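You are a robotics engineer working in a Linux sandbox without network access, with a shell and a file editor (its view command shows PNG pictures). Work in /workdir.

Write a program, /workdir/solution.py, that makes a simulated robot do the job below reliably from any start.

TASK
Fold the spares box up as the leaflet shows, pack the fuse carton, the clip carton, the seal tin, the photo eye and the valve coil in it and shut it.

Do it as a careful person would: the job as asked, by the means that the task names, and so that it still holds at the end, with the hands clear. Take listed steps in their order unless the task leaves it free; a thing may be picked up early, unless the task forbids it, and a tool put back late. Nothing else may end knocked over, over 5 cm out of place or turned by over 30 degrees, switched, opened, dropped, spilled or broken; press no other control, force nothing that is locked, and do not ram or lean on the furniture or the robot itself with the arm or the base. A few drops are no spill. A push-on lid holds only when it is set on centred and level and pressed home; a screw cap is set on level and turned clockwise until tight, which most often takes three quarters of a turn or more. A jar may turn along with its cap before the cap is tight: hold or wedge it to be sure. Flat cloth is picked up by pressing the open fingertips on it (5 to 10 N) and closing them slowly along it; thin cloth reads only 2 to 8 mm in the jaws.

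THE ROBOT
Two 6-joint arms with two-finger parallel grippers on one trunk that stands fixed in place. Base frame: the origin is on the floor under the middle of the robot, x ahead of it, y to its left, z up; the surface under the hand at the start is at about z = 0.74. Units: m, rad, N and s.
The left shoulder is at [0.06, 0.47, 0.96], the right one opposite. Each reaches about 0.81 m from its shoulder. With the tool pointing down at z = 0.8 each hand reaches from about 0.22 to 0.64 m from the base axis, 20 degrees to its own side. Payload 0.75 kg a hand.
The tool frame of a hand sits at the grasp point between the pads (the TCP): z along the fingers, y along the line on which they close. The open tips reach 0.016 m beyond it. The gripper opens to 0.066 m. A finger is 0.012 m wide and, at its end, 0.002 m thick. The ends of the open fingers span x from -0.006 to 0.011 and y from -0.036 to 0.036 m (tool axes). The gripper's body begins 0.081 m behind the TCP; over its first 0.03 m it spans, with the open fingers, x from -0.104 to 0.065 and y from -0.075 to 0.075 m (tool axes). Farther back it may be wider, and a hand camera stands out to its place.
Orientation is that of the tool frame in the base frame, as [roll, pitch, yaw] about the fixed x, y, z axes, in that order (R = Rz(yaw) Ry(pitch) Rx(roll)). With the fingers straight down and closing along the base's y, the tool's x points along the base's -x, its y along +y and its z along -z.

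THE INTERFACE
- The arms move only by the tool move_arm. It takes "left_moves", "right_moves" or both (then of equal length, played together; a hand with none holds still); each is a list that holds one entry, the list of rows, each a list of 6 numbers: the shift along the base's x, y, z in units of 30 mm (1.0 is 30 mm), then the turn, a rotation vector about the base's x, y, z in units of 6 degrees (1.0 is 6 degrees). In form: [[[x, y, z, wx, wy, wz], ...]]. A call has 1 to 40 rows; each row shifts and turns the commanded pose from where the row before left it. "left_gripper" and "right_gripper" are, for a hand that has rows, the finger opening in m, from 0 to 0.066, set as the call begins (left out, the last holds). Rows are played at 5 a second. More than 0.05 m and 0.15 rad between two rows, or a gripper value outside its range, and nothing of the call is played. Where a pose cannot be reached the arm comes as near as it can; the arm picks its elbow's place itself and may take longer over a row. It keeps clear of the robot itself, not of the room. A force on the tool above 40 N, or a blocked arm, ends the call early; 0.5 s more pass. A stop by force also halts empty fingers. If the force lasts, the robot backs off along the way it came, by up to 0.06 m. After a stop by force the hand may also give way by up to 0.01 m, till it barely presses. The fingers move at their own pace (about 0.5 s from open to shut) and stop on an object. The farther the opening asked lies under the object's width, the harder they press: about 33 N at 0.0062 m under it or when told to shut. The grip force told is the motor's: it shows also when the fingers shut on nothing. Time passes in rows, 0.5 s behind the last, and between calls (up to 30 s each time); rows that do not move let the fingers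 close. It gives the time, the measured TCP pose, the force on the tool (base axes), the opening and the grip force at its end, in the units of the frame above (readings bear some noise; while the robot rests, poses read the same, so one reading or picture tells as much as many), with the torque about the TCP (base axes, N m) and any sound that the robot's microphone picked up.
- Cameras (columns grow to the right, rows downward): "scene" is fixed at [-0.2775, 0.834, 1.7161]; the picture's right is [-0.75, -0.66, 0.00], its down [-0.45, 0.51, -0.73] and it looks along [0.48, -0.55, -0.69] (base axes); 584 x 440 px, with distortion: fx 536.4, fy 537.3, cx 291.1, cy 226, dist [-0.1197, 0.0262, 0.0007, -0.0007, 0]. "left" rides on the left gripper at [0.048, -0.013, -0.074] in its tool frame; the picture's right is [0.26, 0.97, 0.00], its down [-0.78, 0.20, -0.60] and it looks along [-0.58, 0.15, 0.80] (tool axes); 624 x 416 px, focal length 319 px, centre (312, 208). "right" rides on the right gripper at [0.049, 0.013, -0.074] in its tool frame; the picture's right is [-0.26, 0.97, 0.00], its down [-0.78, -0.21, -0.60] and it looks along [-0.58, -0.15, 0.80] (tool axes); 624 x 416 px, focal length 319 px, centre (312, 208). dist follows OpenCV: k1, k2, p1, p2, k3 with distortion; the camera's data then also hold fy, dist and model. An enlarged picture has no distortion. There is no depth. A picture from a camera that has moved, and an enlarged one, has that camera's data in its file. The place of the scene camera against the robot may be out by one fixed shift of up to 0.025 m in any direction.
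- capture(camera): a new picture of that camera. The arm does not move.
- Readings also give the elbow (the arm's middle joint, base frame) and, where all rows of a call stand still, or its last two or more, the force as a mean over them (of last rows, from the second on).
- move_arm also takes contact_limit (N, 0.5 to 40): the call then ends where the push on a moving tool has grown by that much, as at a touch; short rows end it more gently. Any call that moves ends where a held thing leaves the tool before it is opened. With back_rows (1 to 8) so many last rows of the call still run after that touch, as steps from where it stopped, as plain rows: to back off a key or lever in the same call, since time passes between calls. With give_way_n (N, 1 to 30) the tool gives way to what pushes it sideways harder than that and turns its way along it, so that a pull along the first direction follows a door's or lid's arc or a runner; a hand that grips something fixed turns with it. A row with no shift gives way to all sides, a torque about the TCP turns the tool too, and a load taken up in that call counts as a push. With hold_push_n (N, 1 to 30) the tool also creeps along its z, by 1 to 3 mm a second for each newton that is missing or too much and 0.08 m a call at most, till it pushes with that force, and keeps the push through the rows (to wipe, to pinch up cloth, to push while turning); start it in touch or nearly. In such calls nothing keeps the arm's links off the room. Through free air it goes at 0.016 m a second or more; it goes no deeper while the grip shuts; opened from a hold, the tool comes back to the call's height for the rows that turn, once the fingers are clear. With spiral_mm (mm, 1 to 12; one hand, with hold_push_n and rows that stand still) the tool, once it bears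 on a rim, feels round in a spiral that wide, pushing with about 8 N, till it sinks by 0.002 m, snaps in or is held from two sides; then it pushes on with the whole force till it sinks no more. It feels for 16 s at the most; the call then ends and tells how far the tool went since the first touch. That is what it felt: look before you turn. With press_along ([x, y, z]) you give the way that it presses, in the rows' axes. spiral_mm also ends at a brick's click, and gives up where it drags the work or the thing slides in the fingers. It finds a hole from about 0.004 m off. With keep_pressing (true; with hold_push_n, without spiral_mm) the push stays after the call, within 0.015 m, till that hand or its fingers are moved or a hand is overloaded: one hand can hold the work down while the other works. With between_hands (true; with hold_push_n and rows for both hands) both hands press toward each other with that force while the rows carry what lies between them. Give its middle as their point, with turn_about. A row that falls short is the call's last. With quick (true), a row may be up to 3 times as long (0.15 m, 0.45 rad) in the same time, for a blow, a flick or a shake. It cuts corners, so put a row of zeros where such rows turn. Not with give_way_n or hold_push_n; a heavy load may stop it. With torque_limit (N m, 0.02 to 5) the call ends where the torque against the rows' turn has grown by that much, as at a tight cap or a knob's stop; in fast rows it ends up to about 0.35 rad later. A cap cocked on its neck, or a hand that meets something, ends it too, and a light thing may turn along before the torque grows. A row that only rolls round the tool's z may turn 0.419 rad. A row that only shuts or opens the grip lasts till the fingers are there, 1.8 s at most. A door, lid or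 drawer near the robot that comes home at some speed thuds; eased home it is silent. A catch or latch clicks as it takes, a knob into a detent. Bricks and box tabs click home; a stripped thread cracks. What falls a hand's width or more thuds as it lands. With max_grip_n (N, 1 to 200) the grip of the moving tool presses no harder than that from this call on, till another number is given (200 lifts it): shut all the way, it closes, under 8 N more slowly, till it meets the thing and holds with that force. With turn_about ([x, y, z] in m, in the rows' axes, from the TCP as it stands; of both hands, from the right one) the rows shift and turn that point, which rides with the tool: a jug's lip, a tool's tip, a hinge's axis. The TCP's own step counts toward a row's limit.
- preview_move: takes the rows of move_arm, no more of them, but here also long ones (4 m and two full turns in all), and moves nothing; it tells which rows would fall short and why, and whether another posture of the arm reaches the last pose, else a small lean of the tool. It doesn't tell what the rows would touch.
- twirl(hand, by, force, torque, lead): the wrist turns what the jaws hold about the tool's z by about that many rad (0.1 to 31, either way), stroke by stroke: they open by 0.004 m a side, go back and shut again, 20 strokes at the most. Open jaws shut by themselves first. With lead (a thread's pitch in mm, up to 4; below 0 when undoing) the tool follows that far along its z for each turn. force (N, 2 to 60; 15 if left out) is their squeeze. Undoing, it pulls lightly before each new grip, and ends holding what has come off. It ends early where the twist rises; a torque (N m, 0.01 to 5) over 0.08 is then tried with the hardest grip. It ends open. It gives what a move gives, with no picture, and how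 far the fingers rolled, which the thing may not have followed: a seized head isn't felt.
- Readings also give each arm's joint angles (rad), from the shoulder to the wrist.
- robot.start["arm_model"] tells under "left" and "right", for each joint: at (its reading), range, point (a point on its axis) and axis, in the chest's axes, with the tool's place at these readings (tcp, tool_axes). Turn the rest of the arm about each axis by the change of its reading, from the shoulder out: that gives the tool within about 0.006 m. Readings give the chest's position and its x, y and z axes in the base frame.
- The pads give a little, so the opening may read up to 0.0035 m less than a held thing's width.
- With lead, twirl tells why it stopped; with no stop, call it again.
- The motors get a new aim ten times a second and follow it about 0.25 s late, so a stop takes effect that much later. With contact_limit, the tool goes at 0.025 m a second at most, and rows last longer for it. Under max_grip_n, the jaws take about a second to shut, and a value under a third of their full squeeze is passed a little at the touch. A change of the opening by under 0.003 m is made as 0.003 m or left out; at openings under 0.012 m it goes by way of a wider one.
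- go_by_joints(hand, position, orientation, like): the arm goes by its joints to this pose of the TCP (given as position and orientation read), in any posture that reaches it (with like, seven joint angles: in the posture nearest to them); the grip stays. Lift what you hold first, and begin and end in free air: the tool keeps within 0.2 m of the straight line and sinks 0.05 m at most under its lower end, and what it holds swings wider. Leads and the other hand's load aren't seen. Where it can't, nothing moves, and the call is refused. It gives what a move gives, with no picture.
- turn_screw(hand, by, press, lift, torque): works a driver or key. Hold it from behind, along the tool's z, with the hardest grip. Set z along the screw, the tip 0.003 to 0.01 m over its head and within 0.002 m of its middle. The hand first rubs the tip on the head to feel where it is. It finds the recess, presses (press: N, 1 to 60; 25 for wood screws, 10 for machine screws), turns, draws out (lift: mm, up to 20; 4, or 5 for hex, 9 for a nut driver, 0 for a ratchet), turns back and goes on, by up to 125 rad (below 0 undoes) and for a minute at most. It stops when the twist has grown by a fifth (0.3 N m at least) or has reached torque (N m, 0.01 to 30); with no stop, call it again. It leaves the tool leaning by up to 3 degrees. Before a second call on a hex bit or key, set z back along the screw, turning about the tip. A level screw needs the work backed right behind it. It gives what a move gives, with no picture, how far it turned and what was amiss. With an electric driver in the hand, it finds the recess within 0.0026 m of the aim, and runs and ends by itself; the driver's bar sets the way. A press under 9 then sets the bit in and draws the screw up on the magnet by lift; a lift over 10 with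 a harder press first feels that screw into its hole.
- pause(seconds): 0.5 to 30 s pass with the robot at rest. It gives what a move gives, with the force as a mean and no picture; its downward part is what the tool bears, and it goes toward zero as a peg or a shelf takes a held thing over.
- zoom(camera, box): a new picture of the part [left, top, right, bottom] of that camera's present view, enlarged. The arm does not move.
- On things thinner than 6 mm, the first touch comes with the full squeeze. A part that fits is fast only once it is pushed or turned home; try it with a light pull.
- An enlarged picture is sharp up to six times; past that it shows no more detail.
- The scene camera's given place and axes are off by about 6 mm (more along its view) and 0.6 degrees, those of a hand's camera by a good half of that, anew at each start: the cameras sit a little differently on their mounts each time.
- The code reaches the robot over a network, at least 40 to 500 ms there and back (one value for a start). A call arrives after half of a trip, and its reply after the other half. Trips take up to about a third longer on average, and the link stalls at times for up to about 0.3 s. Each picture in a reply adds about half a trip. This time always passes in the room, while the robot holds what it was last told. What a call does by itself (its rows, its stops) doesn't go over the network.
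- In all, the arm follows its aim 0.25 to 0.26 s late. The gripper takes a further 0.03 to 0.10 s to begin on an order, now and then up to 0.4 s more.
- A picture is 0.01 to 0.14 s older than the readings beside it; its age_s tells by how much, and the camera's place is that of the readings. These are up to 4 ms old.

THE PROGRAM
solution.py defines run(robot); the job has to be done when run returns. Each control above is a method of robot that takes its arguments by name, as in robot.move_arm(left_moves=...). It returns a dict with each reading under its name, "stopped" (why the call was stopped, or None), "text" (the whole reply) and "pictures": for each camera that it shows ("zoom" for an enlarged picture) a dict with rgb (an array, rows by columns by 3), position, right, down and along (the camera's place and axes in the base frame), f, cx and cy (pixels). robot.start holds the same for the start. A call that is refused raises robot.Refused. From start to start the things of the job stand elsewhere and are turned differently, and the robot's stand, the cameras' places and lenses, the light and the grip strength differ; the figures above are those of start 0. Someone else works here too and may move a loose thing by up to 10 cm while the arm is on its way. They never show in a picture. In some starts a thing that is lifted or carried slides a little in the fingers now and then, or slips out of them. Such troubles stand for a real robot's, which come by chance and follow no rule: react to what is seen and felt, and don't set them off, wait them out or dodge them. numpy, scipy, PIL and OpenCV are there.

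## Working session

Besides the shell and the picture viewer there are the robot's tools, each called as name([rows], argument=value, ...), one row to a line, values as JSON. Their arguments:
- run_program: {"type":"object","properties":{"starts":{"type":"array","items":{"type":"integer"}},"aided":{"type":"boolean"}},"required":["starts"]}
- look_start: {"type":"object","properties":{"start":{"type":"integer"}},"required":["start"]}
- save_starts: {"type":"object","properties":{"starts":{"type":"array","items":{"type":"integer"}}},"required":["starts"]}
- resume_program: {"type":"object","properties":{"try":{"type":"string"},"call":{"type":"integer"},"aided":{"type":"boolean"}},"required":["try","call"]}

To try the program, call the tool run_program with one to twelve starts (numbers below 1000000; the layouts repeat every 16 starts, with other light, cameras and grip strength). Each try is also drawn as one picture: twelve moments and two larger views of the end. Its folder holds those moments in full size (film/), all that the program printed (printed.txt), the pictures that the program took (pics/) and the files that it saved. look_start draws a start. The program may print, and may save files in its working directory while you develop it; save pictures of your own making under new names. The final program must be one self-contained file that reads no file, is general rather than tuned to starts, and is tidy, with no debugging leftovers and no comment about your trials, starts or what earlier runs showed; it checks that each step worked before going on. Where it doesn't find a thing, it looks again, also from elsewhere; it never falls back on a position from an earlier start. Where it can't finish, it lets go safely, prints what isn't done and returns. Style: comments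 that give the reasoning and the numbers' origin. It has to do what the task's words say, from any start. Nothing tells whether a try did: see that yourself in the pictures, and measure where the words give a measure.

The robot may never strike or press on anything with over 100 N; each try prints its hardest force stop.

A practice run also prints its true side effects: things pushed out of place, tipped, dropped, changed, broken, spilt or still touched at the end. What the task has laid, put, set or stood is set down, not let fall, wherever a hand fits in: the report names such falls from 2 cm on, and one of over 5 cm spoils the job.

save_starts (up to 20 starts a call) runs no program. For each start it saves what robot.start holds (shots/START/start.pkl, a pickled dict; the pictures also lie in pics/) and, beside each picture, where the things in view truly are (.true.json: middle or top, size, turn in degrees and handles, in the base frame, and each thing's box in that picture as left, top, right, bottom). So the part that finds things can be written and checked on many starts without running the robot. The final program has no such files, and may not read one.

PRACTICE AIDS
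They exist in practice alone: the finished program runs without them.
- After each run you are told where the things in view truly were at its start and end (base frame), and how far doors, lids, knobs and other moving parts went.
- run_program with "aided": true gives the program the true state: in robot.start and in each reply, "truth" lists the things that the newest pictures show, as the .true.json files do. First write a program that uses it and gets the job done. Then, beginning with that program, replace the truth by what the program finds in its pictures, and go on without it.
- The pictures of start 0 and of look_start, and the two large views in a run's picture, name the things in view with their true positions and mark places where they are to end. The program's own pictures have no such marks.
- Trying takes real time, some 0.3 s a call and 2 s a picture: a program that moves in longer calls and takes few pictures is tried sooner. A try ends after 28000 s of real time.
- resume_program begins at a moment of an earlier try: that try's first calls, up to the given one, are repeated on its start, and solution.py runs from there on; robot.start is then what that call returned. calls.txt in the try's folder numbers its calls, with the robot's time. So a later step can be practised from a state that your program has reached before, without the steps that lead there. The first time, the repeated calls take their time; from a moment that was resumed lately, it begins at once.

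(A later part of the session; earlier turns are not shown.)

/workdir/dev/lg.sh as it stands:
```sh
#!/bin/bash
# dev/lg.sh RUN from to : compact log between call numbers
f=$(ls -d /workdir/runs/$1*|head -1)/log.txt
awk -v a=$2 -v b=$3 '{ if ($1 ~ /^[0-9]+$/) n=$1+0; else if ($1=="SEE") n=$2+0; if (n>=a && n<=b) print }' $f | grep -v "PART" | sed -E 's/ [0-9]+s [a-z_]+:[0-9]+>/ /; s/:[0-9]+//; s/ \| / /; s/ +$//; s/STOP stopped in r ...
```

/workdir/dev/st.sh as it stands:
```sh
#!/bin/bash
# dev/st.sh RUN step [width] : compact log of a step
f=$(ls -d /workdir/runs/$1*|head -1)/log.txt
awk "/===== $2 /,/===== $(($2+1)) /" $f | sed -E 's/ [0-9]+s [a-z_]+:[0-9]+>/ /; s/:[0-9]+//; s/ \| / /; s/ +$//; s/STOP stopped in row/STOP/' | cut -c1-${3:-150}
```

```bash
cd /workdir && for s in 078_start56 078_start57; do echo $s; dev/st.sh $s 8 115 | sed 's/the held thing left.*/left/' | awk '/roll_through/{f=1} f' | grep -v "travel\|CKPT" | head -36 | tail -n +4; done
```

```text
078_start56
554 roll_through r [2,-45,30,2,-83,33] e3.0 w38/1 F[-5,-7,6] wt=96 iw=33 nfe=93 fs=90
555 roll_through r [-1,-54,22,0,-83,26] e0.9 w29/4 F[-2,-2,-2] wt=97 iw=53 nfe=92 ffe=92 B=(374,-16,741,-1,0)  STOP
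556 roll_through l [0,52,3] e3.9 w0/18 F[2,-3,3] nfe=91 ffe=91 B=(374,-16,742,-1,0)
557 roll_through l [0,53,2] e4.8 w0/18 F[4,-4,16] B=(373,-16,741,-1,0)
558 roll_through r [0,-53,23,0,-82,26] e1.4 w29/4 F[3,4,-4] iw=52 nfe=90 ffe=90 B=(374,-15,741,0,0)
559 roll_through r [2,-58,24,2,-81,27] e6.4 w23/8 F[3,3,2] iw=60 B=(375,-14,741,0,0)  STOP 2 (right hand): the held
560 roll_through l [1,54,3] e5.8 w0/18 F[-1,0,5] B=(375,-13,741,0,0)
561 roll_through l [1,54,2] e6.4 w0/18 F[1,-1,15]
562 roll_through r [2,-58,26,2,-80,29] e8.5 w23/9 F[-5,-8,-1] bw=1 B=(375,-13,743,0,1)
563 lock_tabs r [3,-60,27,3,-80,29] e0.6 w21/20 F[6,6,-4] wt=95 iw=64
564 lock_tabs r [3,-61,27,3,-81,28] e1.7 w19/20 F[5,6,-4] fw=89 wt=93 iw=68
565 lock_tabs r [3,-62,28,3,-80,28] e1.3 w18/18 F[5,8,-6] bw=0 B=(375,-13,742,0,1)
566 lock_tabs r [2,-62,27,2,-80,26] e2.4 w18/17 F[7,7,-6] iw=69 B=(375,-13,742,0,0)
567 lock_tabs r [2,-63,28,3,-80,26] e1.3 w18/17 F[6,7,-4] wt=92 B=(375,-13,741,0,0)
568 lock_tabs r [2,-63,29,2,-80,26] e1.0 w17/24 F[5,7,-4]
569 lock_tabs r [2,-63,28,2,-80,26] e1.3 w17/15 F[5,6,-5] iw=70 B=(375,-13,742,0,0)
570 lock_tabs r [3,-63,30,3,-80,28] e4.0 w17/14 F[-6,-6,1] B=(375,-13,741,0,0)
571 lock_tabs r [2,-63,28,3,-81,27] e5.7 w17/15 F[-7,-9,7]
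572 lock_tabs r [3,-63,28,3,-80,28] e8.7 w18/16 F[-10,-12,10]
573 lock_tabs r [3,-61,27,3,-80,29] e12.2 w18/15 F[-8,-9,13] fw=90 wt=87 iw=74 B=(376,-13,741,0,0)
574 relax r [2,-62,28,2,-80,29] e1.1 w18/15 F[-4,-4,-3] wt=88 fs=89 B=(376,-13,742,0,0)
575 roll_through r [3,-53,29,3,-82,32] e7.8 w30/2 F[-4,-6,5] fw=88 wt=87 iw=59 B=(376,-13,741,0,0)
576 roll_through r [1,-46,27,0,-83,29] e1.4 w37/1 F[6,8,-2] fw=87 wt=82 iw=57 nfe=89 ffe=89
577 roll_through r [-1,-40,37,-1,-84,34] e1.9 w44/1 F[6,7,-2] fw=85 wt=74 iw=52
578 roll_through r [0,-41,50,0,-88,36] e1.5 w49/0 F[5,5,-2] fw=78 wt=67 iw=48 nfe=88 fs=88 ffe=88
579 roll_through r [2,-45,62,1,-91,37] e3.3 w52/1 F[6,4,-5] fw=74 wt=60 iw=43
580 roll_through r [1,-41,53,1,-87,40] e2.6 w48/0 F[-4,-6,2] fw=80 wt=64 ffe=89
581 roll_through r [0,-40,40,0,-83,38] e2.4 w43/1 F[-5,-6,3] fw=86 wt=71 iw=49 nfe=89
582 roll_through r [1,-45,30,1,-82,32] e2.1 w37/1 F[-2,-3,3] fw=87 wt=80 iw=56
583 roll_through r [1,-53,24,1,-81,27] e2.7 w28/2 F[-4,-6,5] fw=90 wt=90 iw=62 nfe=91 fs=89 ffe=91
584 roll_through r [1,-58,23,1,-80,27] e6.1 w22/10 F[-4,-7,8] wt=91 iw=69 nfe=90
585 lock_tabs r [1,-63,24,1,-80,26] e1.8 w17/18 F[5,5,2] wt=78 iw=90 nfe=91
586 lock_tabs r [1,-65,25,1,-80,26] e0.6 w15/15 F[6,6,3] fw=89 wt=76 iw=94 nfe=90 fs=88 ffe=90
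078_start57
435 roll_through r [0,-46,31,1,-83,34] e3.3 w38/1 F[-5,-9,6] wt=96 iw=33 fs=90
436 roll_through r [1,-53,23,1,-83,26] e1.7 w30/2 F[1,2,3] wt=97 iw=52 B=(370,-11,741,-2,0)  STOP 3 (right hand): t
437 roll_through l [6,50,4] e4.9 w0/21 F[0,3,8] iw=51
438 roll_through l [7,50,4] e5.3 w0/21 F[0,3,14]
439 roll_through r [2,-54,23,2,-84,26] e2.8 w30/4 F[6,6,-6] iw=50 B=(370,-11,742,-2,0)
440 roll_through r [4,-59,26,4,-82,30] e9.5 w23/8 F[3,4,1] wt=98 iw=60 bw=1 B=(372,-10,743,-1,1)  STOP 2 (right han
441 roll_through l [8,51,4] e6.6 w0/21 F[-3,4,9]
442 roll_through l [9,51,4] e6.6 w0/20 F[-2,4,16]
443 roll_through r [5,-60,25,5,-82,29] e9.0 w23/8 F[4,4,-1] B=(372,-10,742,-1,1)
444 lock_tabs r [5,-64,26,4,-82,28] e1.5 w18/23 F[5,6,-3] wt=85 iw=79 bw=0 fs=89 B=(372,-11,742,-1,0)
445 lock_tabs r [4,-66,26,4,-82,27] e1.6 w16/16 F[7,6,-2] fw=89 wt=80 iw=87 B=(372,-11,741,-1,0)
446 lock_tabs r [5,-72,27,5,-81,27] e1.8 w8/28 F[4,3,-1] fw=90 wt=70 iw=110 B=(372,-10,741,-1,0)
447 lock_tabs r [5,-72,27,5,-81,27] e1.9 w8/18 F[5,4,-2] B=(372,-11,741,-1,0)
448 lock_tabs r [4,-72,26,4,-81,27] e2.8 w9/18 F[-6,-10,2] wt=74 iw=107
449 lock_tabs r [4,-72,26,4,-81,27] e5.7 w9/18 F[-7,-12,7] wt=78 iw=102
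450 lock_tabs r [5,-73,25,5,-83,27] e8.0 w10/18 F[-10,-15,10] wt=80 iw=101 B=(372,-10,741,-1,0) click, click
451 relax r [5,-72,26,5,-82,27] e0.8 w10/18 F[-2,-3,-2] B=(372,-10,742,-1,0)
452 roll_front r [3,-61,24,3,-91,29] e2.6 w30/0 F[-1,-1,-2] iw=100 B=(372,-10,741,-1,0)
  SEE 456 ok [373.2 -11.9  -1. ] err [ 0.9 -0.5 -0.1] front wall 90(90) wall top 95(80) inner wall 93(100) near fro
===== 9 crease the near wing
```

```bash
cd /workdir && dev/lg.sh 078_start55 593 628 105 | sed 's/the held thing left.*/left/'
```

```text
593 roll_through r [0,-45,29,0,-82,32] e1.7 w36/0 F[6,6,-3]
594 roll_through r [0,-42,39,0,-84,36] e1.1 w43/0 F[4,5,-2] fw=82 wt=48 iw=78 nfe=89 ffe=89
595 roll_through r [0,-42,51,0,-88,37] e1.6 w48/0 F[5,4,-3] fw=75 wt=47 iw=69 nfe=88 fs=87 ffe=88
596 roll_through r [0,-44,62,0,-90,37] e2.3 w52/1 F[5,2,-5] fw=71 wt=42 iw=62 B=(379,-14,741,3,0)
597 roll_through r [1,-40,55,0,-87,42] e4.1 w48/0 F[-4,-5,2] fw=78 wt=44 iw=63
598 roll_through r [1,-41,41,1,-83,39] e3.4 w43/0 F[-4,-5,2] fw=83 wt=52 iw=71 nfe=89 ffe=89
599 roll_through r [0,-44,29,1,-81,32] e2.4 w37/0 F[-3,-6,3] fw=87 wt=59 iw=80
600 roll_through r [0,-51,21,0,-79,25] e3.4 w28/2 F[-2,-4,2] fw=89 wt=65 iw=89 nfe=90 ffe=90
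601 roll_through r [-1,-59,19,-1,-80,22] e2.9 w21/2 F[-4,-4,4] wt=69 iw=98 fs=88
602 lock_tabs r [0,-68,19,0,-77,20] e2.5 w9/26 F[7,7,-2] fw=90 wt=67 iw=113
603 lock_tabs r [0,-68,19,0,-77,21] e2.5 w9/16 F[6,6,-2]
604 lock_tabs r [0,-69,19,0,-79,21] e3.2 w11/17 F[-5,-8,4] wt=69 iw=111
605 lock_tabs r [0,-68,18,0,-81,21] e5.4 w13/15 F[-7,-10,10] wt=70 iw=110
606 lock_tabs r [1,-68,17,1,-82,21] e7.8 w15/16 F[-8,-12,15] wt=71 iw=109
607 lock_tabs r [0,-68,16,0,-83,22] e10.2 w17/16 F[-11,-17,19]
608 relax r [0,-68,16,1,-83,22] e0.0 w17/16 F[3,4,6]
609 roll_through r [-1,-58,17,-1,-88,21] e6.3 w30/0 F[5,7,-3] wt=70
610 roll_through r [-2,-44,29,-2,-81,31] e2.9 w37/1 F[5,8,-2] fw=86 wt=58 iw=83 nfe=89 ffe=89
611 roll_through r [0,-41,36,0,-85,34] e2.0 w43/1 F[4,7,-2] fw=84 wt=53 iw=77
612 roll_through r [2,-43,51,2,-90,38] e3.4 w48/1 F[4,5,-2] fw=72 wt=47 iw=70 nfe=88 ffe=88
613 roll_through r [2,-46,61,1,-92,36] e4.5 w52/0 F[6,4,-4] fw=68 wt=42 iw=65 fs=87
614 roll_through r [2,-40,55,1,-86,41] e3.9 w48/0 F[-3,-4,2] fw=78 wt=44
615 roll_through r [1,-39,41,1,-82,38] e3.4 w43/0 F[-3,-5,4] fw=83 wt=50 iw=74 nfe=89 ffe=89
616 roll_through r [0,-44,31,0,-81,33] e3.3 w37/0 F[-4,-5,3] fw=86 wt=55 iw=82 fs=88
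617 roll_through r [-1,-51,22,-1,-80,26] e3.6 w30/0 F[-4,-5,4] fw=88 wt=63 iw=90
618 roll_through r [-1,-59,19,-1,-82,23] e2.9 w23/1 F[-4,-4,3] fw=89 wt=66 iw=99 nfe=90 ffe=90
619 lock_tabs r [-1,-68,21,0,-77,22] e1.2 w9/26 F[6,8,1] fw=90 iw=114 B=(380,-13,741,3,0)
620 lock_tabs r [-1,-67,22,-1,-77,23] e0.8 w9/16 F[6,7,0] B=(379,-13,741,3,0)
621 lock_tabs r [0,-68,21,0,-78,23] e3.4 w11/17 F[-5,-8,6] wt=68 iw=112
622 lock_tabs r [0,-68,20,0,-80,23] e5.7 w12/17 F[-7,-8,12] wt=69 iw=111
623 lock_tabs r [0,-67,19,0,-81,23] e8.0 w15/16 F[-8,-12,18] wt=70 iw=110
624 lock_tabs r [0,-67,17,0,-83,23] e10.3 w17/17 F[-11,-17,21] B=(380,-13,741,3,0)
625 relax r [0,-67,18,0,-83,23] e0.7 w17/17 F[1,3,4]
626 roll_through r [-2,-54,16,-2,-83,20] e6.0 w30/1 F[5,8,-3] fw=88 wt=66 iw=95
627 roll_through r [-1,-47,28,-1,-84,30] e1.6 w37/0 F[5,8,-3] fw=87 wt=59 iw=86 nfe=89 ffe=89
628 roll_through r [0,-42,38,0,-85,36] e1.2 w43/0 F[5,7,-3] fw=83 wt=52 iw=77
```

```bash
cd /workdir && dev/st.sh 078_start58 18 150 | tail -22; dev/st.sh 078_start58 19 150 | head -16; grep -h "flap=" runs/078_start58/log.txt | sed -n 's/.*flap=\([0-9]*\).*/\1/p' | tr '\n' ' '
```

```text
754 lower_lid l [-1,97,51,-1,47,92] e1.7 w65/1 F[0,0,4] iw=96 lid=44 nbe=90
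755 lower_lid l [-1,92,42,-1,47,89] e1.4 w65/1 F[1,0,5] lid=46
756 lower_lid l [0,86,38,-1,41,84] e1.1 w65/0 F[-4,5,4] lid=54
757 lower_lid l [0,86,37,1,38,81] e0.5 w65/0 F[0,2,-1] lid=60
758 tuck_flap r [0,-125,110] e1.3 w0/26 F[6,4,-4] lid=59 B=(370,-4,741,1,0)
759 tuck_flap r [1,-44,156,0,-105,138] e1.3 w64/0 F[-3,-4,0] lid=57 B=(370,-6,741,1,0)
760 tuck_flap r [1,-29,108,1,-91,91] e1.8 w64/0 F[1,0,4] lid=64
761 tuck_flap l [-1,83,38,-1,36,77] e1.4 w61/0 F[-3,4,2] | r [2,-33,101,2,-77,82] e3.0 w48/0 F[5,5,-1] lid=69 flap=87 B=(371,-7,741,1,0)
762 tuck_flap l [1,86,36,2,39,74] e3.5 w61/0 F[-1,0,2] | r [2,-33,102,2,-64,84] e3.0 w36/0 F[6,4,-1] bw=86 lid=73 flap=95 nbe=89 fbe=89 B=(371,-3,741,
763 tuck_flap l [1,86,38,1,36,73] e1.7 w61/1 F[-4,4,1] | r [1,-36,93,1,-65,72] e1.3 w36/1 F[1,-1,4] bw=87 lid=76 flap=99
764 tuck_flap l [0,84,39,1,34,69] e1.3 w58/1 F[-5,6,4] | r [1,-41,80,1,-66,58] e1.9 w33/2 F[1,-2,3] bw=88 lid=80 flap=105 nbe=90 fbe=90 B=(370,-4,741,
765 tuck_flap l [0,83,38,0,33,67] e0.5 w58/1 F[-3,4,2] | r [-4,-35,81,-4,-71,75] e5.8 w36/1 F[-4,-5,0] bw=87 flap=94 B=(370,-6,741,1,0)
766 tuck_flap l [-1,81,39,-1,30,66] e3.1 w58/0 F[-3,4,1] | r [-2,-37,72,-2,-95,58] e4.2 w60/0 F[5,7,-1] bw=90 lid=82 flap=96 B=(370,-7,741,1,0)
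767 tuck_flap l [-1,85,37,-1,31,58] e1.2 w58/0 F[-3,3,1] | r [-2,-40,56,-1,-97,36] e1.9 w60/1 F[0,1,3] lid=90 flap=90
768 tuck_flap pause
769 tuck_flap l [-1,111,90,0,50,114] e2.3 w66/0 F[4,-5,-3]
770 tuck_flap r [1,-61,112,1,-124,90] e3.2 w66/0 F[5,5,-2]
771 withdraw l [1,185,229,3,129,263] e2.9 w66/0 F[6,-3,0] | r [1,-137,263,-2,-195,231] e4.2 w66/0 F[4,3,0]
772 travel l [37,160,163,-28,165,169] e2.9 w66/0 F[-5,2,0]
  SEE 774 ok [370.9  -7.4   1. ] err [ 0.8 -0.1 -0.1] wall top 94(83) back wall 88(90) lid 90(90) flap 69(90) near front ear 86(90) far side 92(89) fa
CKPT 19 call 774
===== 19 press it home
===== 19 press it home
775 travel r [-3,-52,71] e3.7 w0/26 F[-4,-6,0]
776 1776s press_home r [3,-51,55] e2.7 w0/26 F[0,2,2]
777 1777s press_home r [-1,-51,55] e1.4 w0/25 F[2,4,-2]
778 1785s press_home pause lid=91 flap=89
779 withdraw r [2,-129,104] e2.8 w0/26 F[4,5,-2] bw=88 fwg=94
780 travel l [38,163,162,-27,167,168] e1.1 w66/0 F[-5,3,0]
  SEE 782 ok [372.2  -7.6   0.6] err [ 2.1 -0.2 -0.4] wall top 94(83) back wall 84(88) lid 93(91) flap 69(89) near front ear 86(90) far side 93(89) fa
CKPT 20 call 782
783 relax l [36,163,162,-29,167,168] e0.9 w66/0 F[2,-1,0]
784 1795s let_go l [41,183,200,-25,184,202] e1.8 w66/0 F[6,-3,0]
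785 relax r [0,-130,104] e1.1 w0/26 F[2,2,0]
786 1798s let_go r [-4,-135,144] e0.7 w0/26 F[4,5,-1]
787 withdraw r [-6,-188,145] e1.9 w0/26 F[5,4,0] fbe=89
788 travel l [-51,441,247,-52,376,247] e3.4 w66/0 F[5,-1,1]
789 travel r [-5,-217,144] e1.9 w0/26 F[4,3,-2]
4 9 13 18 22 26 31 35 16 122 124 73 72 87 95 99 105 94 96 90 89 
```

```bash
cd /workdir && dev/st.sh 078_start57 18 135 | sed 's/the held thing left.*/left/' | tail -n +20 | head -58
```

```text
782 push l [1,37,103] e6.1 w0/22 F[2,-1,5] iw=87 bw=90 lid=43 B=(373,-2,741,1,0)
783 lower_lid l [-2,99,50,-2,48,90] e2.6 w65/0 F[1,0,4] wt=94 iw=86 lid=39 nbe=90 fbe=90 B=(373,-8,741,1,0)
784 lower_lid l [-1,93,43,-1,48,90] e2.2 w65/0 F[0,1,4]
785 lower_lid l [-1,88,37,-1,42,84] e1.4 w65/0 F[-6,5,5] lid=50
786 lower_lid l [0,86,36,-1,38,80] e0.8 w65/0 F[-2,4,-1] lid=57
787 tuck_flap r [-2,-124,110] e1.5 w0/22 F[5,3,-4] lid=56 B=(374,-10,741,1,0)
788 tuck_flap r [-1,-44,156,-1,-105,139] e1.7 w64/0 F[-5,-5,-1] lid=53 fs=90 B=(374,-11,741,0,0)
789 tuck_flap r [2,-28,112,2,-91,93] e5.2 w66/10 F[-3,-6,6] bw=84 lid=67 flap=68 nbe=89 fbe=89 B=(375,-11,741,0,0)
790 tuck_flap l [5,84,40,6,37,80] e5.7 w61/1 F[-6,7,9] | r [4,-25,116,4,-79,91] e11.8 w59/22 F[0,-3,8] lid=65 flap=84 B=(377,-11,741,1,
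791 tuck_flap l [5,85,39,6,38,79] e6.1 w62/2 F[2,3,10] | r [5,-24,114,6,-73,86] e8.7 w56/26 F[0,-4,8] lid=66 flap=90 B=(378,-9,741,1,0)
792 tuck_flap l [1,88,37,1,39,72] e4.0 w61/0 F[-1,6,4] | r [3,-27,95,2,-76,61] e5.8 w60/28 F[-1,-6,14] bw=86 lid=76 flap=83 B=(376,-4,7
793 tuck_flap l [-6,81,36,-7,32,66] e7.3 w58/0 F[-1,1,0] | r [2,-40,73,1,-66,51] e7.1 w34/1 F[0,0,2] iw=85 bw=90 lid=81 flap=115 nbe=90
794 tuck_flap l [5,84,41,5,34,71] e5.9 w58/1 F[5,-3,-5] | r [4,-40,84,4,-66,62] e5.6 w34/1 F[1,-1,-4] bw=86 lid=80 flap=110 fbe=89 B=(3
795 tuck_flap l [2,84,42,1,33,71] e4.1 w58/1 F[-3,5,1] | r [3,-37,85,3,-70,78] e7.5 w33/0 F[-5,-6,2] bw=87 flap=93 B=(380,-3,741,-1,0)
796 tuck_flap l [-1,80,43,-2,29,70] e6.5 w58/1 F[-2,4,2] | r [0,-28,86,0,-87,71] e17.5 w61/3 F[6,8,4] bw=90 lid=73 flap=96 fbe=90 B=(37
797 tuck_flap l [2,84,48,0,31,69] e10.5 w56/0 F[-13,20,21] | r [1,-25,85,4,-82,61] e30.8 w62/4 F[-4,-2,34] fw=89 wt=95 iw=84 bw=87 lid=
798 tuck_flap pause B=(379,-7,741,-1,0)
799 tuck_flap l [1,110,88,1,49,112] e4.0 w66/0 F[4,-6,-3] bw=86 lid=78 flap=90 nbe=89 B=(382,-9,741,-1,0)
800 tuck_flap r [-1,-65,106,-1,-128,84] e10.0 w66/0 F[5,6,-2] fw=90 bw=88 lid=69 flap=73 nbe=90 B=(376,-34,742,-1,0)
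801 withdraw l [0,188,230,3,132,264] e4.5 w66/0 F[5,-3,1] | r [0,-138,259,-3,-196,227] e1.2 w66/0 F[5,4,0] lid=46 nwg=89 fwg=96
802 travel l [38,160,163,-27,164,170] e3.3 w66/0 F[-5,3,-1] bw=51 fbe=89
  SEE 804 NONE [373.1  -2.6   1.1] err [-1.4 19.   2.7] inner wall 93(84) back wall 88(51) lid 92(46) flap 69(73) near front ear 85(90)
  SEE 804 NONE [373.1  -2.6   1.1] err [-1.4 19.   2.7] inner wall 93(84) back wall 49(51) lid 35(46) flap 69(73) near front ear 85(90)
  SEE 804 NONE [380.  -24.    6.1] err [ 5.5 -2.4  7.7] inner wall 93(84) back wall 88(51) lid 92(46) flap 69(73) near front ear 85(90)
  SEE 804 NONE [384.  -28.   -3.9] err [ 9.5 -6.4 -2.3] inner wall 93(84) back wall 88(51) lid 92(46) flap 69(73) near front ear 85(90)
  SEE 804 NONE [ 444.  -348.     1.1] err [  69.5 -326.4    2.7] inner wall 93(84) back wall 49(51) lid 35(46) flap 69(73) near front e
  SEE 804 NONE [ 452.  -328.     6.1] err [  77.5 -306.4    7.7] inner wall 93(84) back wall 49(51) lid 35(46) flap 69(73) near front e
805 travel l [-60,153,164,-116,120,169] e3.4 w66/0 F[-3,3,-2] ns=90
  SEE 807 NONE [373.1  -2.6   1.1] err [-2.2 26.5 -2.5] inner wall 93(84) back wall 88(51) lid 92(46) flap 69(73) near front ear 85(90)
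  SEE 807 ok [376.3 -25.1   0. ] err [ 1.1  4.  -3.5] inner wall 93(84) back wall 54(51) lid 47(46) flap 70(73) near front ear 85(90) f
808 withdraw l [-63,238,234,-115,199,238] e6.6 w66/0 F[3,-3,0]
809 travel r [1,-79,67] e2.5 w0/22 F[-4,-3,2]
810 press r [-2,-78,51] e6.4 w0/22 F[-1,-2,15] B=(376,-34,741,-1,0)
811 travel l [-3,155,58] e6.3 w0/22 F[-4,2,3]
812 push l [1,71,67] e2.0 w0/22 F[-1,1,-4] bw=79 lid=52
813 lower_lid l [-1,99,50,-1,48,90] e2.5 w65/0 F[1,1,-4] bw=80 lid=53
814 lower_lid l [-1,90,44,-2,45,90] e1.7 w65/0 F[0,0,3] bw=79 lid=57
815 lower_lid l [0,86,41,0,41,88] e3.1 w65/1 F[-5,5,5] bw=81 lid=58 fbe=90
816 lower_lid l [0,84,38,0,38,81] e1.2 w63/1 F[-4,3,4] bw=84 lid=64 fbe=89
817 tuck_flap r [-2,-127,110] e2.0 w0/22 F[5,3,-3] lid=65 nbe=89 fwg=95 B=(376,-34,742,-1,0)
818 tuck_flap r [-2,-43,154,-1,-105,137] e1.9 w64/0 F[-5,-5,0]
819 tuck_flap r [1,-30,107,1,-91,89] e0.7 w64/0 F[-2,-2,3] bw=85 lid=70 B=(376,-33,741,0,0)
820 tuck_flap l [1,85,36,1,37,76] e1.4 w63/0 F[0,1,-3] | r [3,-32,103,3,-76,83] e2.9 w48/1 F[6,4,-1] lid=73 flap=88 B=(377,-30,741,0,0)
821 tuck_flap l [-1,85,37,-1,37,77] e1.2 w63/0 F[5,-4,-3] | r [2,-34,103,1,-65,84] e3.2 w36/0 F[2,1,-2] bw=86 lid=74 flap=98 B=(376,-25
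822 tuck_flap l [0,85,38,0,37,72] e1.4 w60/0 F[-6,7,1] | r [2,-35,93,2,-65,72] e1.9 w36/1 F[2,-1,3] lid=78 flap=101 B=(377,-24,741,0,0)
823 tuck_flap l [1,86,37,1,34,68] e1.6 w60/0 F[-6,6,2] | r [1,-38,82,1,-65,58] e1.8 w36/1 F[0,-1,3] bw=87 lid=83 flap=102 B=(377,-23,74
824 tuck_flap l [0,86,37,0,34,67] e1.5 w60/1 F[-3,5,1] | r [-7,-35,80,-7,-68,74] e8.6 w34/0 F[-4,-5,0] lid=82 flap=93 B=(376,-23,742,0,
825 tuck_flap l [-2,83,39,-2,31,66] e2.5 w60/0 F[-4,5,1] | r [-2,-37,71,-2,-96,57] e4.1 w60/0 F[5,6,-1] bw=89 lid=83 flap=94 nbe=90 fbe
826 tuck_flap l [0,83,39,0,31,60] e1.4 w56/0 F[-4,5,1] | r [1,-41,57,1,-98,37] e1.3 w60/1 F[0,2,3] lid=90 flap=90
827 tuck_flap pause bw=90 B=(376,-26,741,0,0)
828 tuck_flap l [0,111,89,0,50,114] e2.4 w66/0 F[5,-6,-2]
829 tuck_flap r [0,-62,113,0,-124,91] e3.0 w66/0 F[4,4,-3] bw=88 lid=92 flap=88
830 withdraw l [-4,187,228,0,130,261] e2.0 w66/0 F[4,-4,1] | r [2,-130,264,1,-187,232] e6.2 w66/0 F[5,4,0]
831 travel l [35,163,162,-31,167,169] e1.8 w66/0 F[-4,3,0]
  SEE 833 ok [377.2 -28.3   0.2] err [ 1.4 -0.2 -1.2] inner wall 93(84) back wall 86(88) lid 91(92) flap 70(88) near front ear 85(90) f
CKPT 19 call 833
===== 19 press it home
```

```bash
cd /workdir && cat src/b_hand.py; sed -n 1,45p src/a_geometry.py; grep -n "^def " src/a_geometry.py; cat dev/fake.py | head -60
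```

```text
# ------------------------------------------------------------------------------ hand's shape
# In tool axes, from the data sheet's outline and from what the hand cameras show of the hands.

OPEN = 66.0
TIP = vec(3, 0, 16)  # middle of the fingers' end, which is 10 mm broad
BODY = [((-30, -75, -111), (30, 75, -76)),  # finger rail
        ((30, -32, -105), (65, 32, -66)),  # camera
        ((-110, -28, -140), (-30, 28, -90)),  # bracket opposite the camera
        ((-35, -38, -225), (35, 38, -100))]  # motor
BODY_POINTS = np.array([p for low, high in BODY for p in product(*np.linspace(low, high, 4).T)])
WRIST = vec(0, 0, -200)


def finger_bounds(back):
    """A finger's section so far behind its end: x from, x to, pad, outer face."""
    return (np.maximum(-28, -2 - 0.42 * back), np.minimum(28, 8 + 0.33 * back),
            0.105 * back, np.minimum(26, 1.5 + 0.51 * back))


def hand_points(T, width):
    back = np.linspace(0, 91, 8)
    x0, x1, pad, outer = finger_bounds(back)
    fingers = [np.c_[x, side * (width / 2 + y), TIP[2] - back]
               for x in (x0, x1) for y in (pad, outer) for side in (1, -1)]
    return apply(T, np.vstack([BODY_POINTS, *fingers]))


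def clearance(T, width, points):
    """How far the points stay from a hand at T (below zero: inside it)."""
    p = apply(inverse(T), points)
    x, y, back = p[:, 0], abs(p[:, 1]) - width / 2, TIP[2] - p[:, 2]
    x0, x1, pad, outer = finger_bounds(np.maximum(back, 0))
    gaps = [0.9 * np.max([x0 - x, x - x1, pad - y, y - outer, -back, back - 94], axis=0)]
    gaps += [np.maximum(low - p, p - high).max(axis=1) for low, high in BODY]
    return np.min(gaps, initial=99)


def tool_axes(z, camera):
    """Tool axes with the fingers along z and the camera on the given side."""
    z = unit(z)
    x = unit(camera - (camera @ z) * z)
    return np.stack([x, cross(z, x), z], axis=1)


def low_corner(R):
    """The part of the fingers' end that meets a level surface first."""
    return TIP + 5 * np.clip(-8 * R[2, 0], -1, 1) * X


def tip_at(point, R):
    return pose(R, point - R @ low_corner(R))
"""Fold the spares box as its leaflet shows, pack the five parts and shut it.

Lengths are in millimetres and forces in newtons. Angles are in degrees, but for joint
angles, rotation vectors and yaws, which are in radians. The work frame is the robot's base
frame lifted to the table top. Poses are 4 x 4 matrices.

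The plan follows from how the card and the arms behave:
- A crease keeps only about 0.6 of the angle at which it was held for some seconds. So every
  panel is folded well past square and held there, and then stands by itself.
- The box weighs next to nothing, so one hand pins it while the other folds.
- The arms are read some degrees wrong and their joints stick. The flat blank is a target of
  known size, so the hand cameras first use it to calibrate both arms.
- After every step a hand camera measures the box, and a step that fell short is done again.
"""
from collections import namedtuple
from itertools import count, islice, product

import cv2
import numpy as np
from scipy.ndimage import map_coordinates
from scipy.optimize import least_squares

TABLE_HEIGHT = 740.0
X, Y, UP = np.eye(3)


class Trouble(Exception):
    """A step could not be carried out as planned."""


# --------------------------------------------------------------------------------- geometry

def vec(*values):
    return np.array(values, float)


def sind(angle):
    return np.sin(np.radians(angle))


def cosd(angle):
    return np.cos(np.radians(angle))


def length(v):
33:def vec(*values):
37:def sind(angle):
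41:def cosd(angle):
45:def length(v):
49:def unit(v):
53:def cross(a, b):
57:def wrapped(angle):
61:def angle_about(axis, a, b):
66:def rotation(v):
70:def rotation_vector(R):
74:def pose(R=np.eye(3), p=0):
80:def turn_about(point, v):
85:def inverse(T):
89:def apply(T, points):
93:def nudge(v):
98:def twist(T):
102:def difference(A, B):
107:def shifted(T, shift):
111:def lifted(T, height):
115:def backed(T, distance):
119:def on_table(x, y, yaw):
123:def ray(angle):
128:def jacobian(f, x, steps):
"""kinematic dry run: python dev/fake.py START [first last]"""
import sys,os,json,glob,shutil; sys.path.insert(0,'/workdir'); N=int(sys.argv[1])
d='/tmp/fake%d'%N; shutil.rmtree(d,ignore_errors=True); os.makedirs(d); os.chdir(d)
from dev.harness import *
import dev.harness as H
class Fake:
    Refused=ValueError
    def __init__(s):
        s.start=pickle.load(open(f'/workdir/shots/{N}/start.pkl','rb')); s.t=0; s.drawn={}; s.said=set()
        p=json.load(open('/workdir/dev/start_poses.json'))[N]; s.place=vec(p[0]*1000,p[1]*1000,p[2])
        s.parts={t['name']:t for f in glob.glob(f'/workdir/shots/{N}/pics/*.true.json') for t in json.load(open(f))['things']}
    def adopt(s,b): s.b=b; s.w={a.name:a.width for a in b.arms}
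    def part(s,view,part):
        t=s.parts.get(part.name) or dict(centre=(.45,-.45),yaw=0); s.__dict__.setdefault('lies',{}); lie=s.b.lies.get(part) or s.drawn.pop(part,None) or s.lies.get(part) or Lie(on_table(*(1000*np.array(t['centre'][:2])),np.radians(t['yaw'])),part.size)
        s.lies[part]=lie; s.lies.update(s.b.lies); c=apply(inverse(view.camera),lie.pose[:3,3]); u=view.project(c)
        if c[2]>0 and 30<u[0]<590 and 20<u[1]<400 and (u[1]<100 or 215<u[0]<400): s.near=lie; return lie
    def reply(s):
        r={'stopped':None,'text':'','clock':round(s.t,1),'pictures':s.start['pictures']}
        if sys._getframe(1).f_code.co_name=='move_arm' and any(f.name=='roll_front' for f in traceback.extract_stack()): r['heard']='click'
        for a in s.b.arms:
            r[a.name+'_joint angles']=np.insert(a.aim,2,0); r[a.name+'_gripper_width']=s.w[a.name]/1000; r[a.name+'_force']=[0,0,-a.push[2]]; r[a.name+'_grip_force']=20
        return r
    def warn(s,what,v):
        st=[f.name for f in traceback.extract_stack() if f.filename.endswith('kit.py') and f.name not in('send','play','go','squeeze','until','step','<lambda>','settle')]
        key=(S['step'],what,st[-1])
        if key not in s.said: s.said.add(key); print('  !!',S['n'],S['step'],'>'.join(st[-2:]),what,np.round(v,1))
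    def move_arm(s,**k):
        for a in s.b.arms:
            if a.name+'_gripper' in k:
                w=1000*k[a.name+'_gripper']; f=k.get('max_grip_n',200)
                if any(f.name=='pinch' for f in traceback.extract_stack()): w+=12*(f<20)
                elif any(f.name=='take_card' for f in traceback.extract_stack()): w=max(w,2)
                elif f==GRIP_FORCE and w==0: w=min(s.b.lies.values(),key=lambda l:length(l.pose[:3,3]-a.aimed()[:3,3])).size[1]-1
                s.w[a.name]=w
            if a.name+'_moves' in k: n=len(k[a.name+'_moves'][0])
        s.t+=0.2*n+0.6; return s.reply()
    def pause(s,seconds): s.t+=seconds; return s.reply()
    def capture(s,**k): return s.reply()
    zoom=capture
f=Fake()
_play=Rig.play
def play(b,paths,grip=None,*a,**k):
    rows=max(map(len,paths.values())); st=[x.name for x in traceback.extract_stack()]; free=any(n in st for n in('travel','withdraw','move_part'))
    for i in range(rows):
        T={m:m.tool(paths[m][min(i,len(paths[m])-1)]) if m in paths else m.aimed() for m in b.arms}; w={m:(grip or {}).get(m,m.width) for m in b.arms}
        g=clearance(T[b.left],w[b.left],hand_points(T[b.right],w[b.right]))
        if g<0: f.warn('hands',g)
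        for m in paths:
            P=hand_points(T[m],w[m]); e=m.ease(T[m],18 if k.get('push') else 0); q=paths[m][min(i,len(paths[m])-1)]
            if e<-4: f.warn('ease '+m.name,[e,m.span(T[m]),*np.degrees(q[3:])])
            if P[P[:,2]<100,0].min(initial=999)<170: f.warn('platform',P[:,0].min())
            if P[:256,2].min()<5 or P[:,2].min()<-2: f.warn('table',P[:,2].min())
            if (P[:,0]-0.4*P[:,2]).max()>555 and abs(T[m][1,3])<330: f.warn('leaflet?',(P[:,0]-0.4*P[:,2]).max())
            if free and b.box and i>2:
                C=b.box.cloud(); g=clearance(T[m],w[m],C[C[:,2]>4])
                if g<1: f.warn('box',g)
    return _play(b,paths,grip,*a,**k)
Rig.play=play
_pp=kit.roomiest_press
def pp(arm,points,shift,C):
```

```bash
cd /workdir && ls && wc -l src/*.py
```

```text
__pycache__
build.py
dev
kit.py
lib
pics
runs
shots
solution.py
src
start0
  130 src/a_geometry.py
   51 src/b_hand.py
  319 src/c_arm.py
  126 src/d_box.py
  372 src/e_sight.py
  340 src/f_bench.py
  374 src/g_fold.py
  254 src/h_pack.py
  152 src/i_lid.py
   30 src/j_run.py
 2148 total
```

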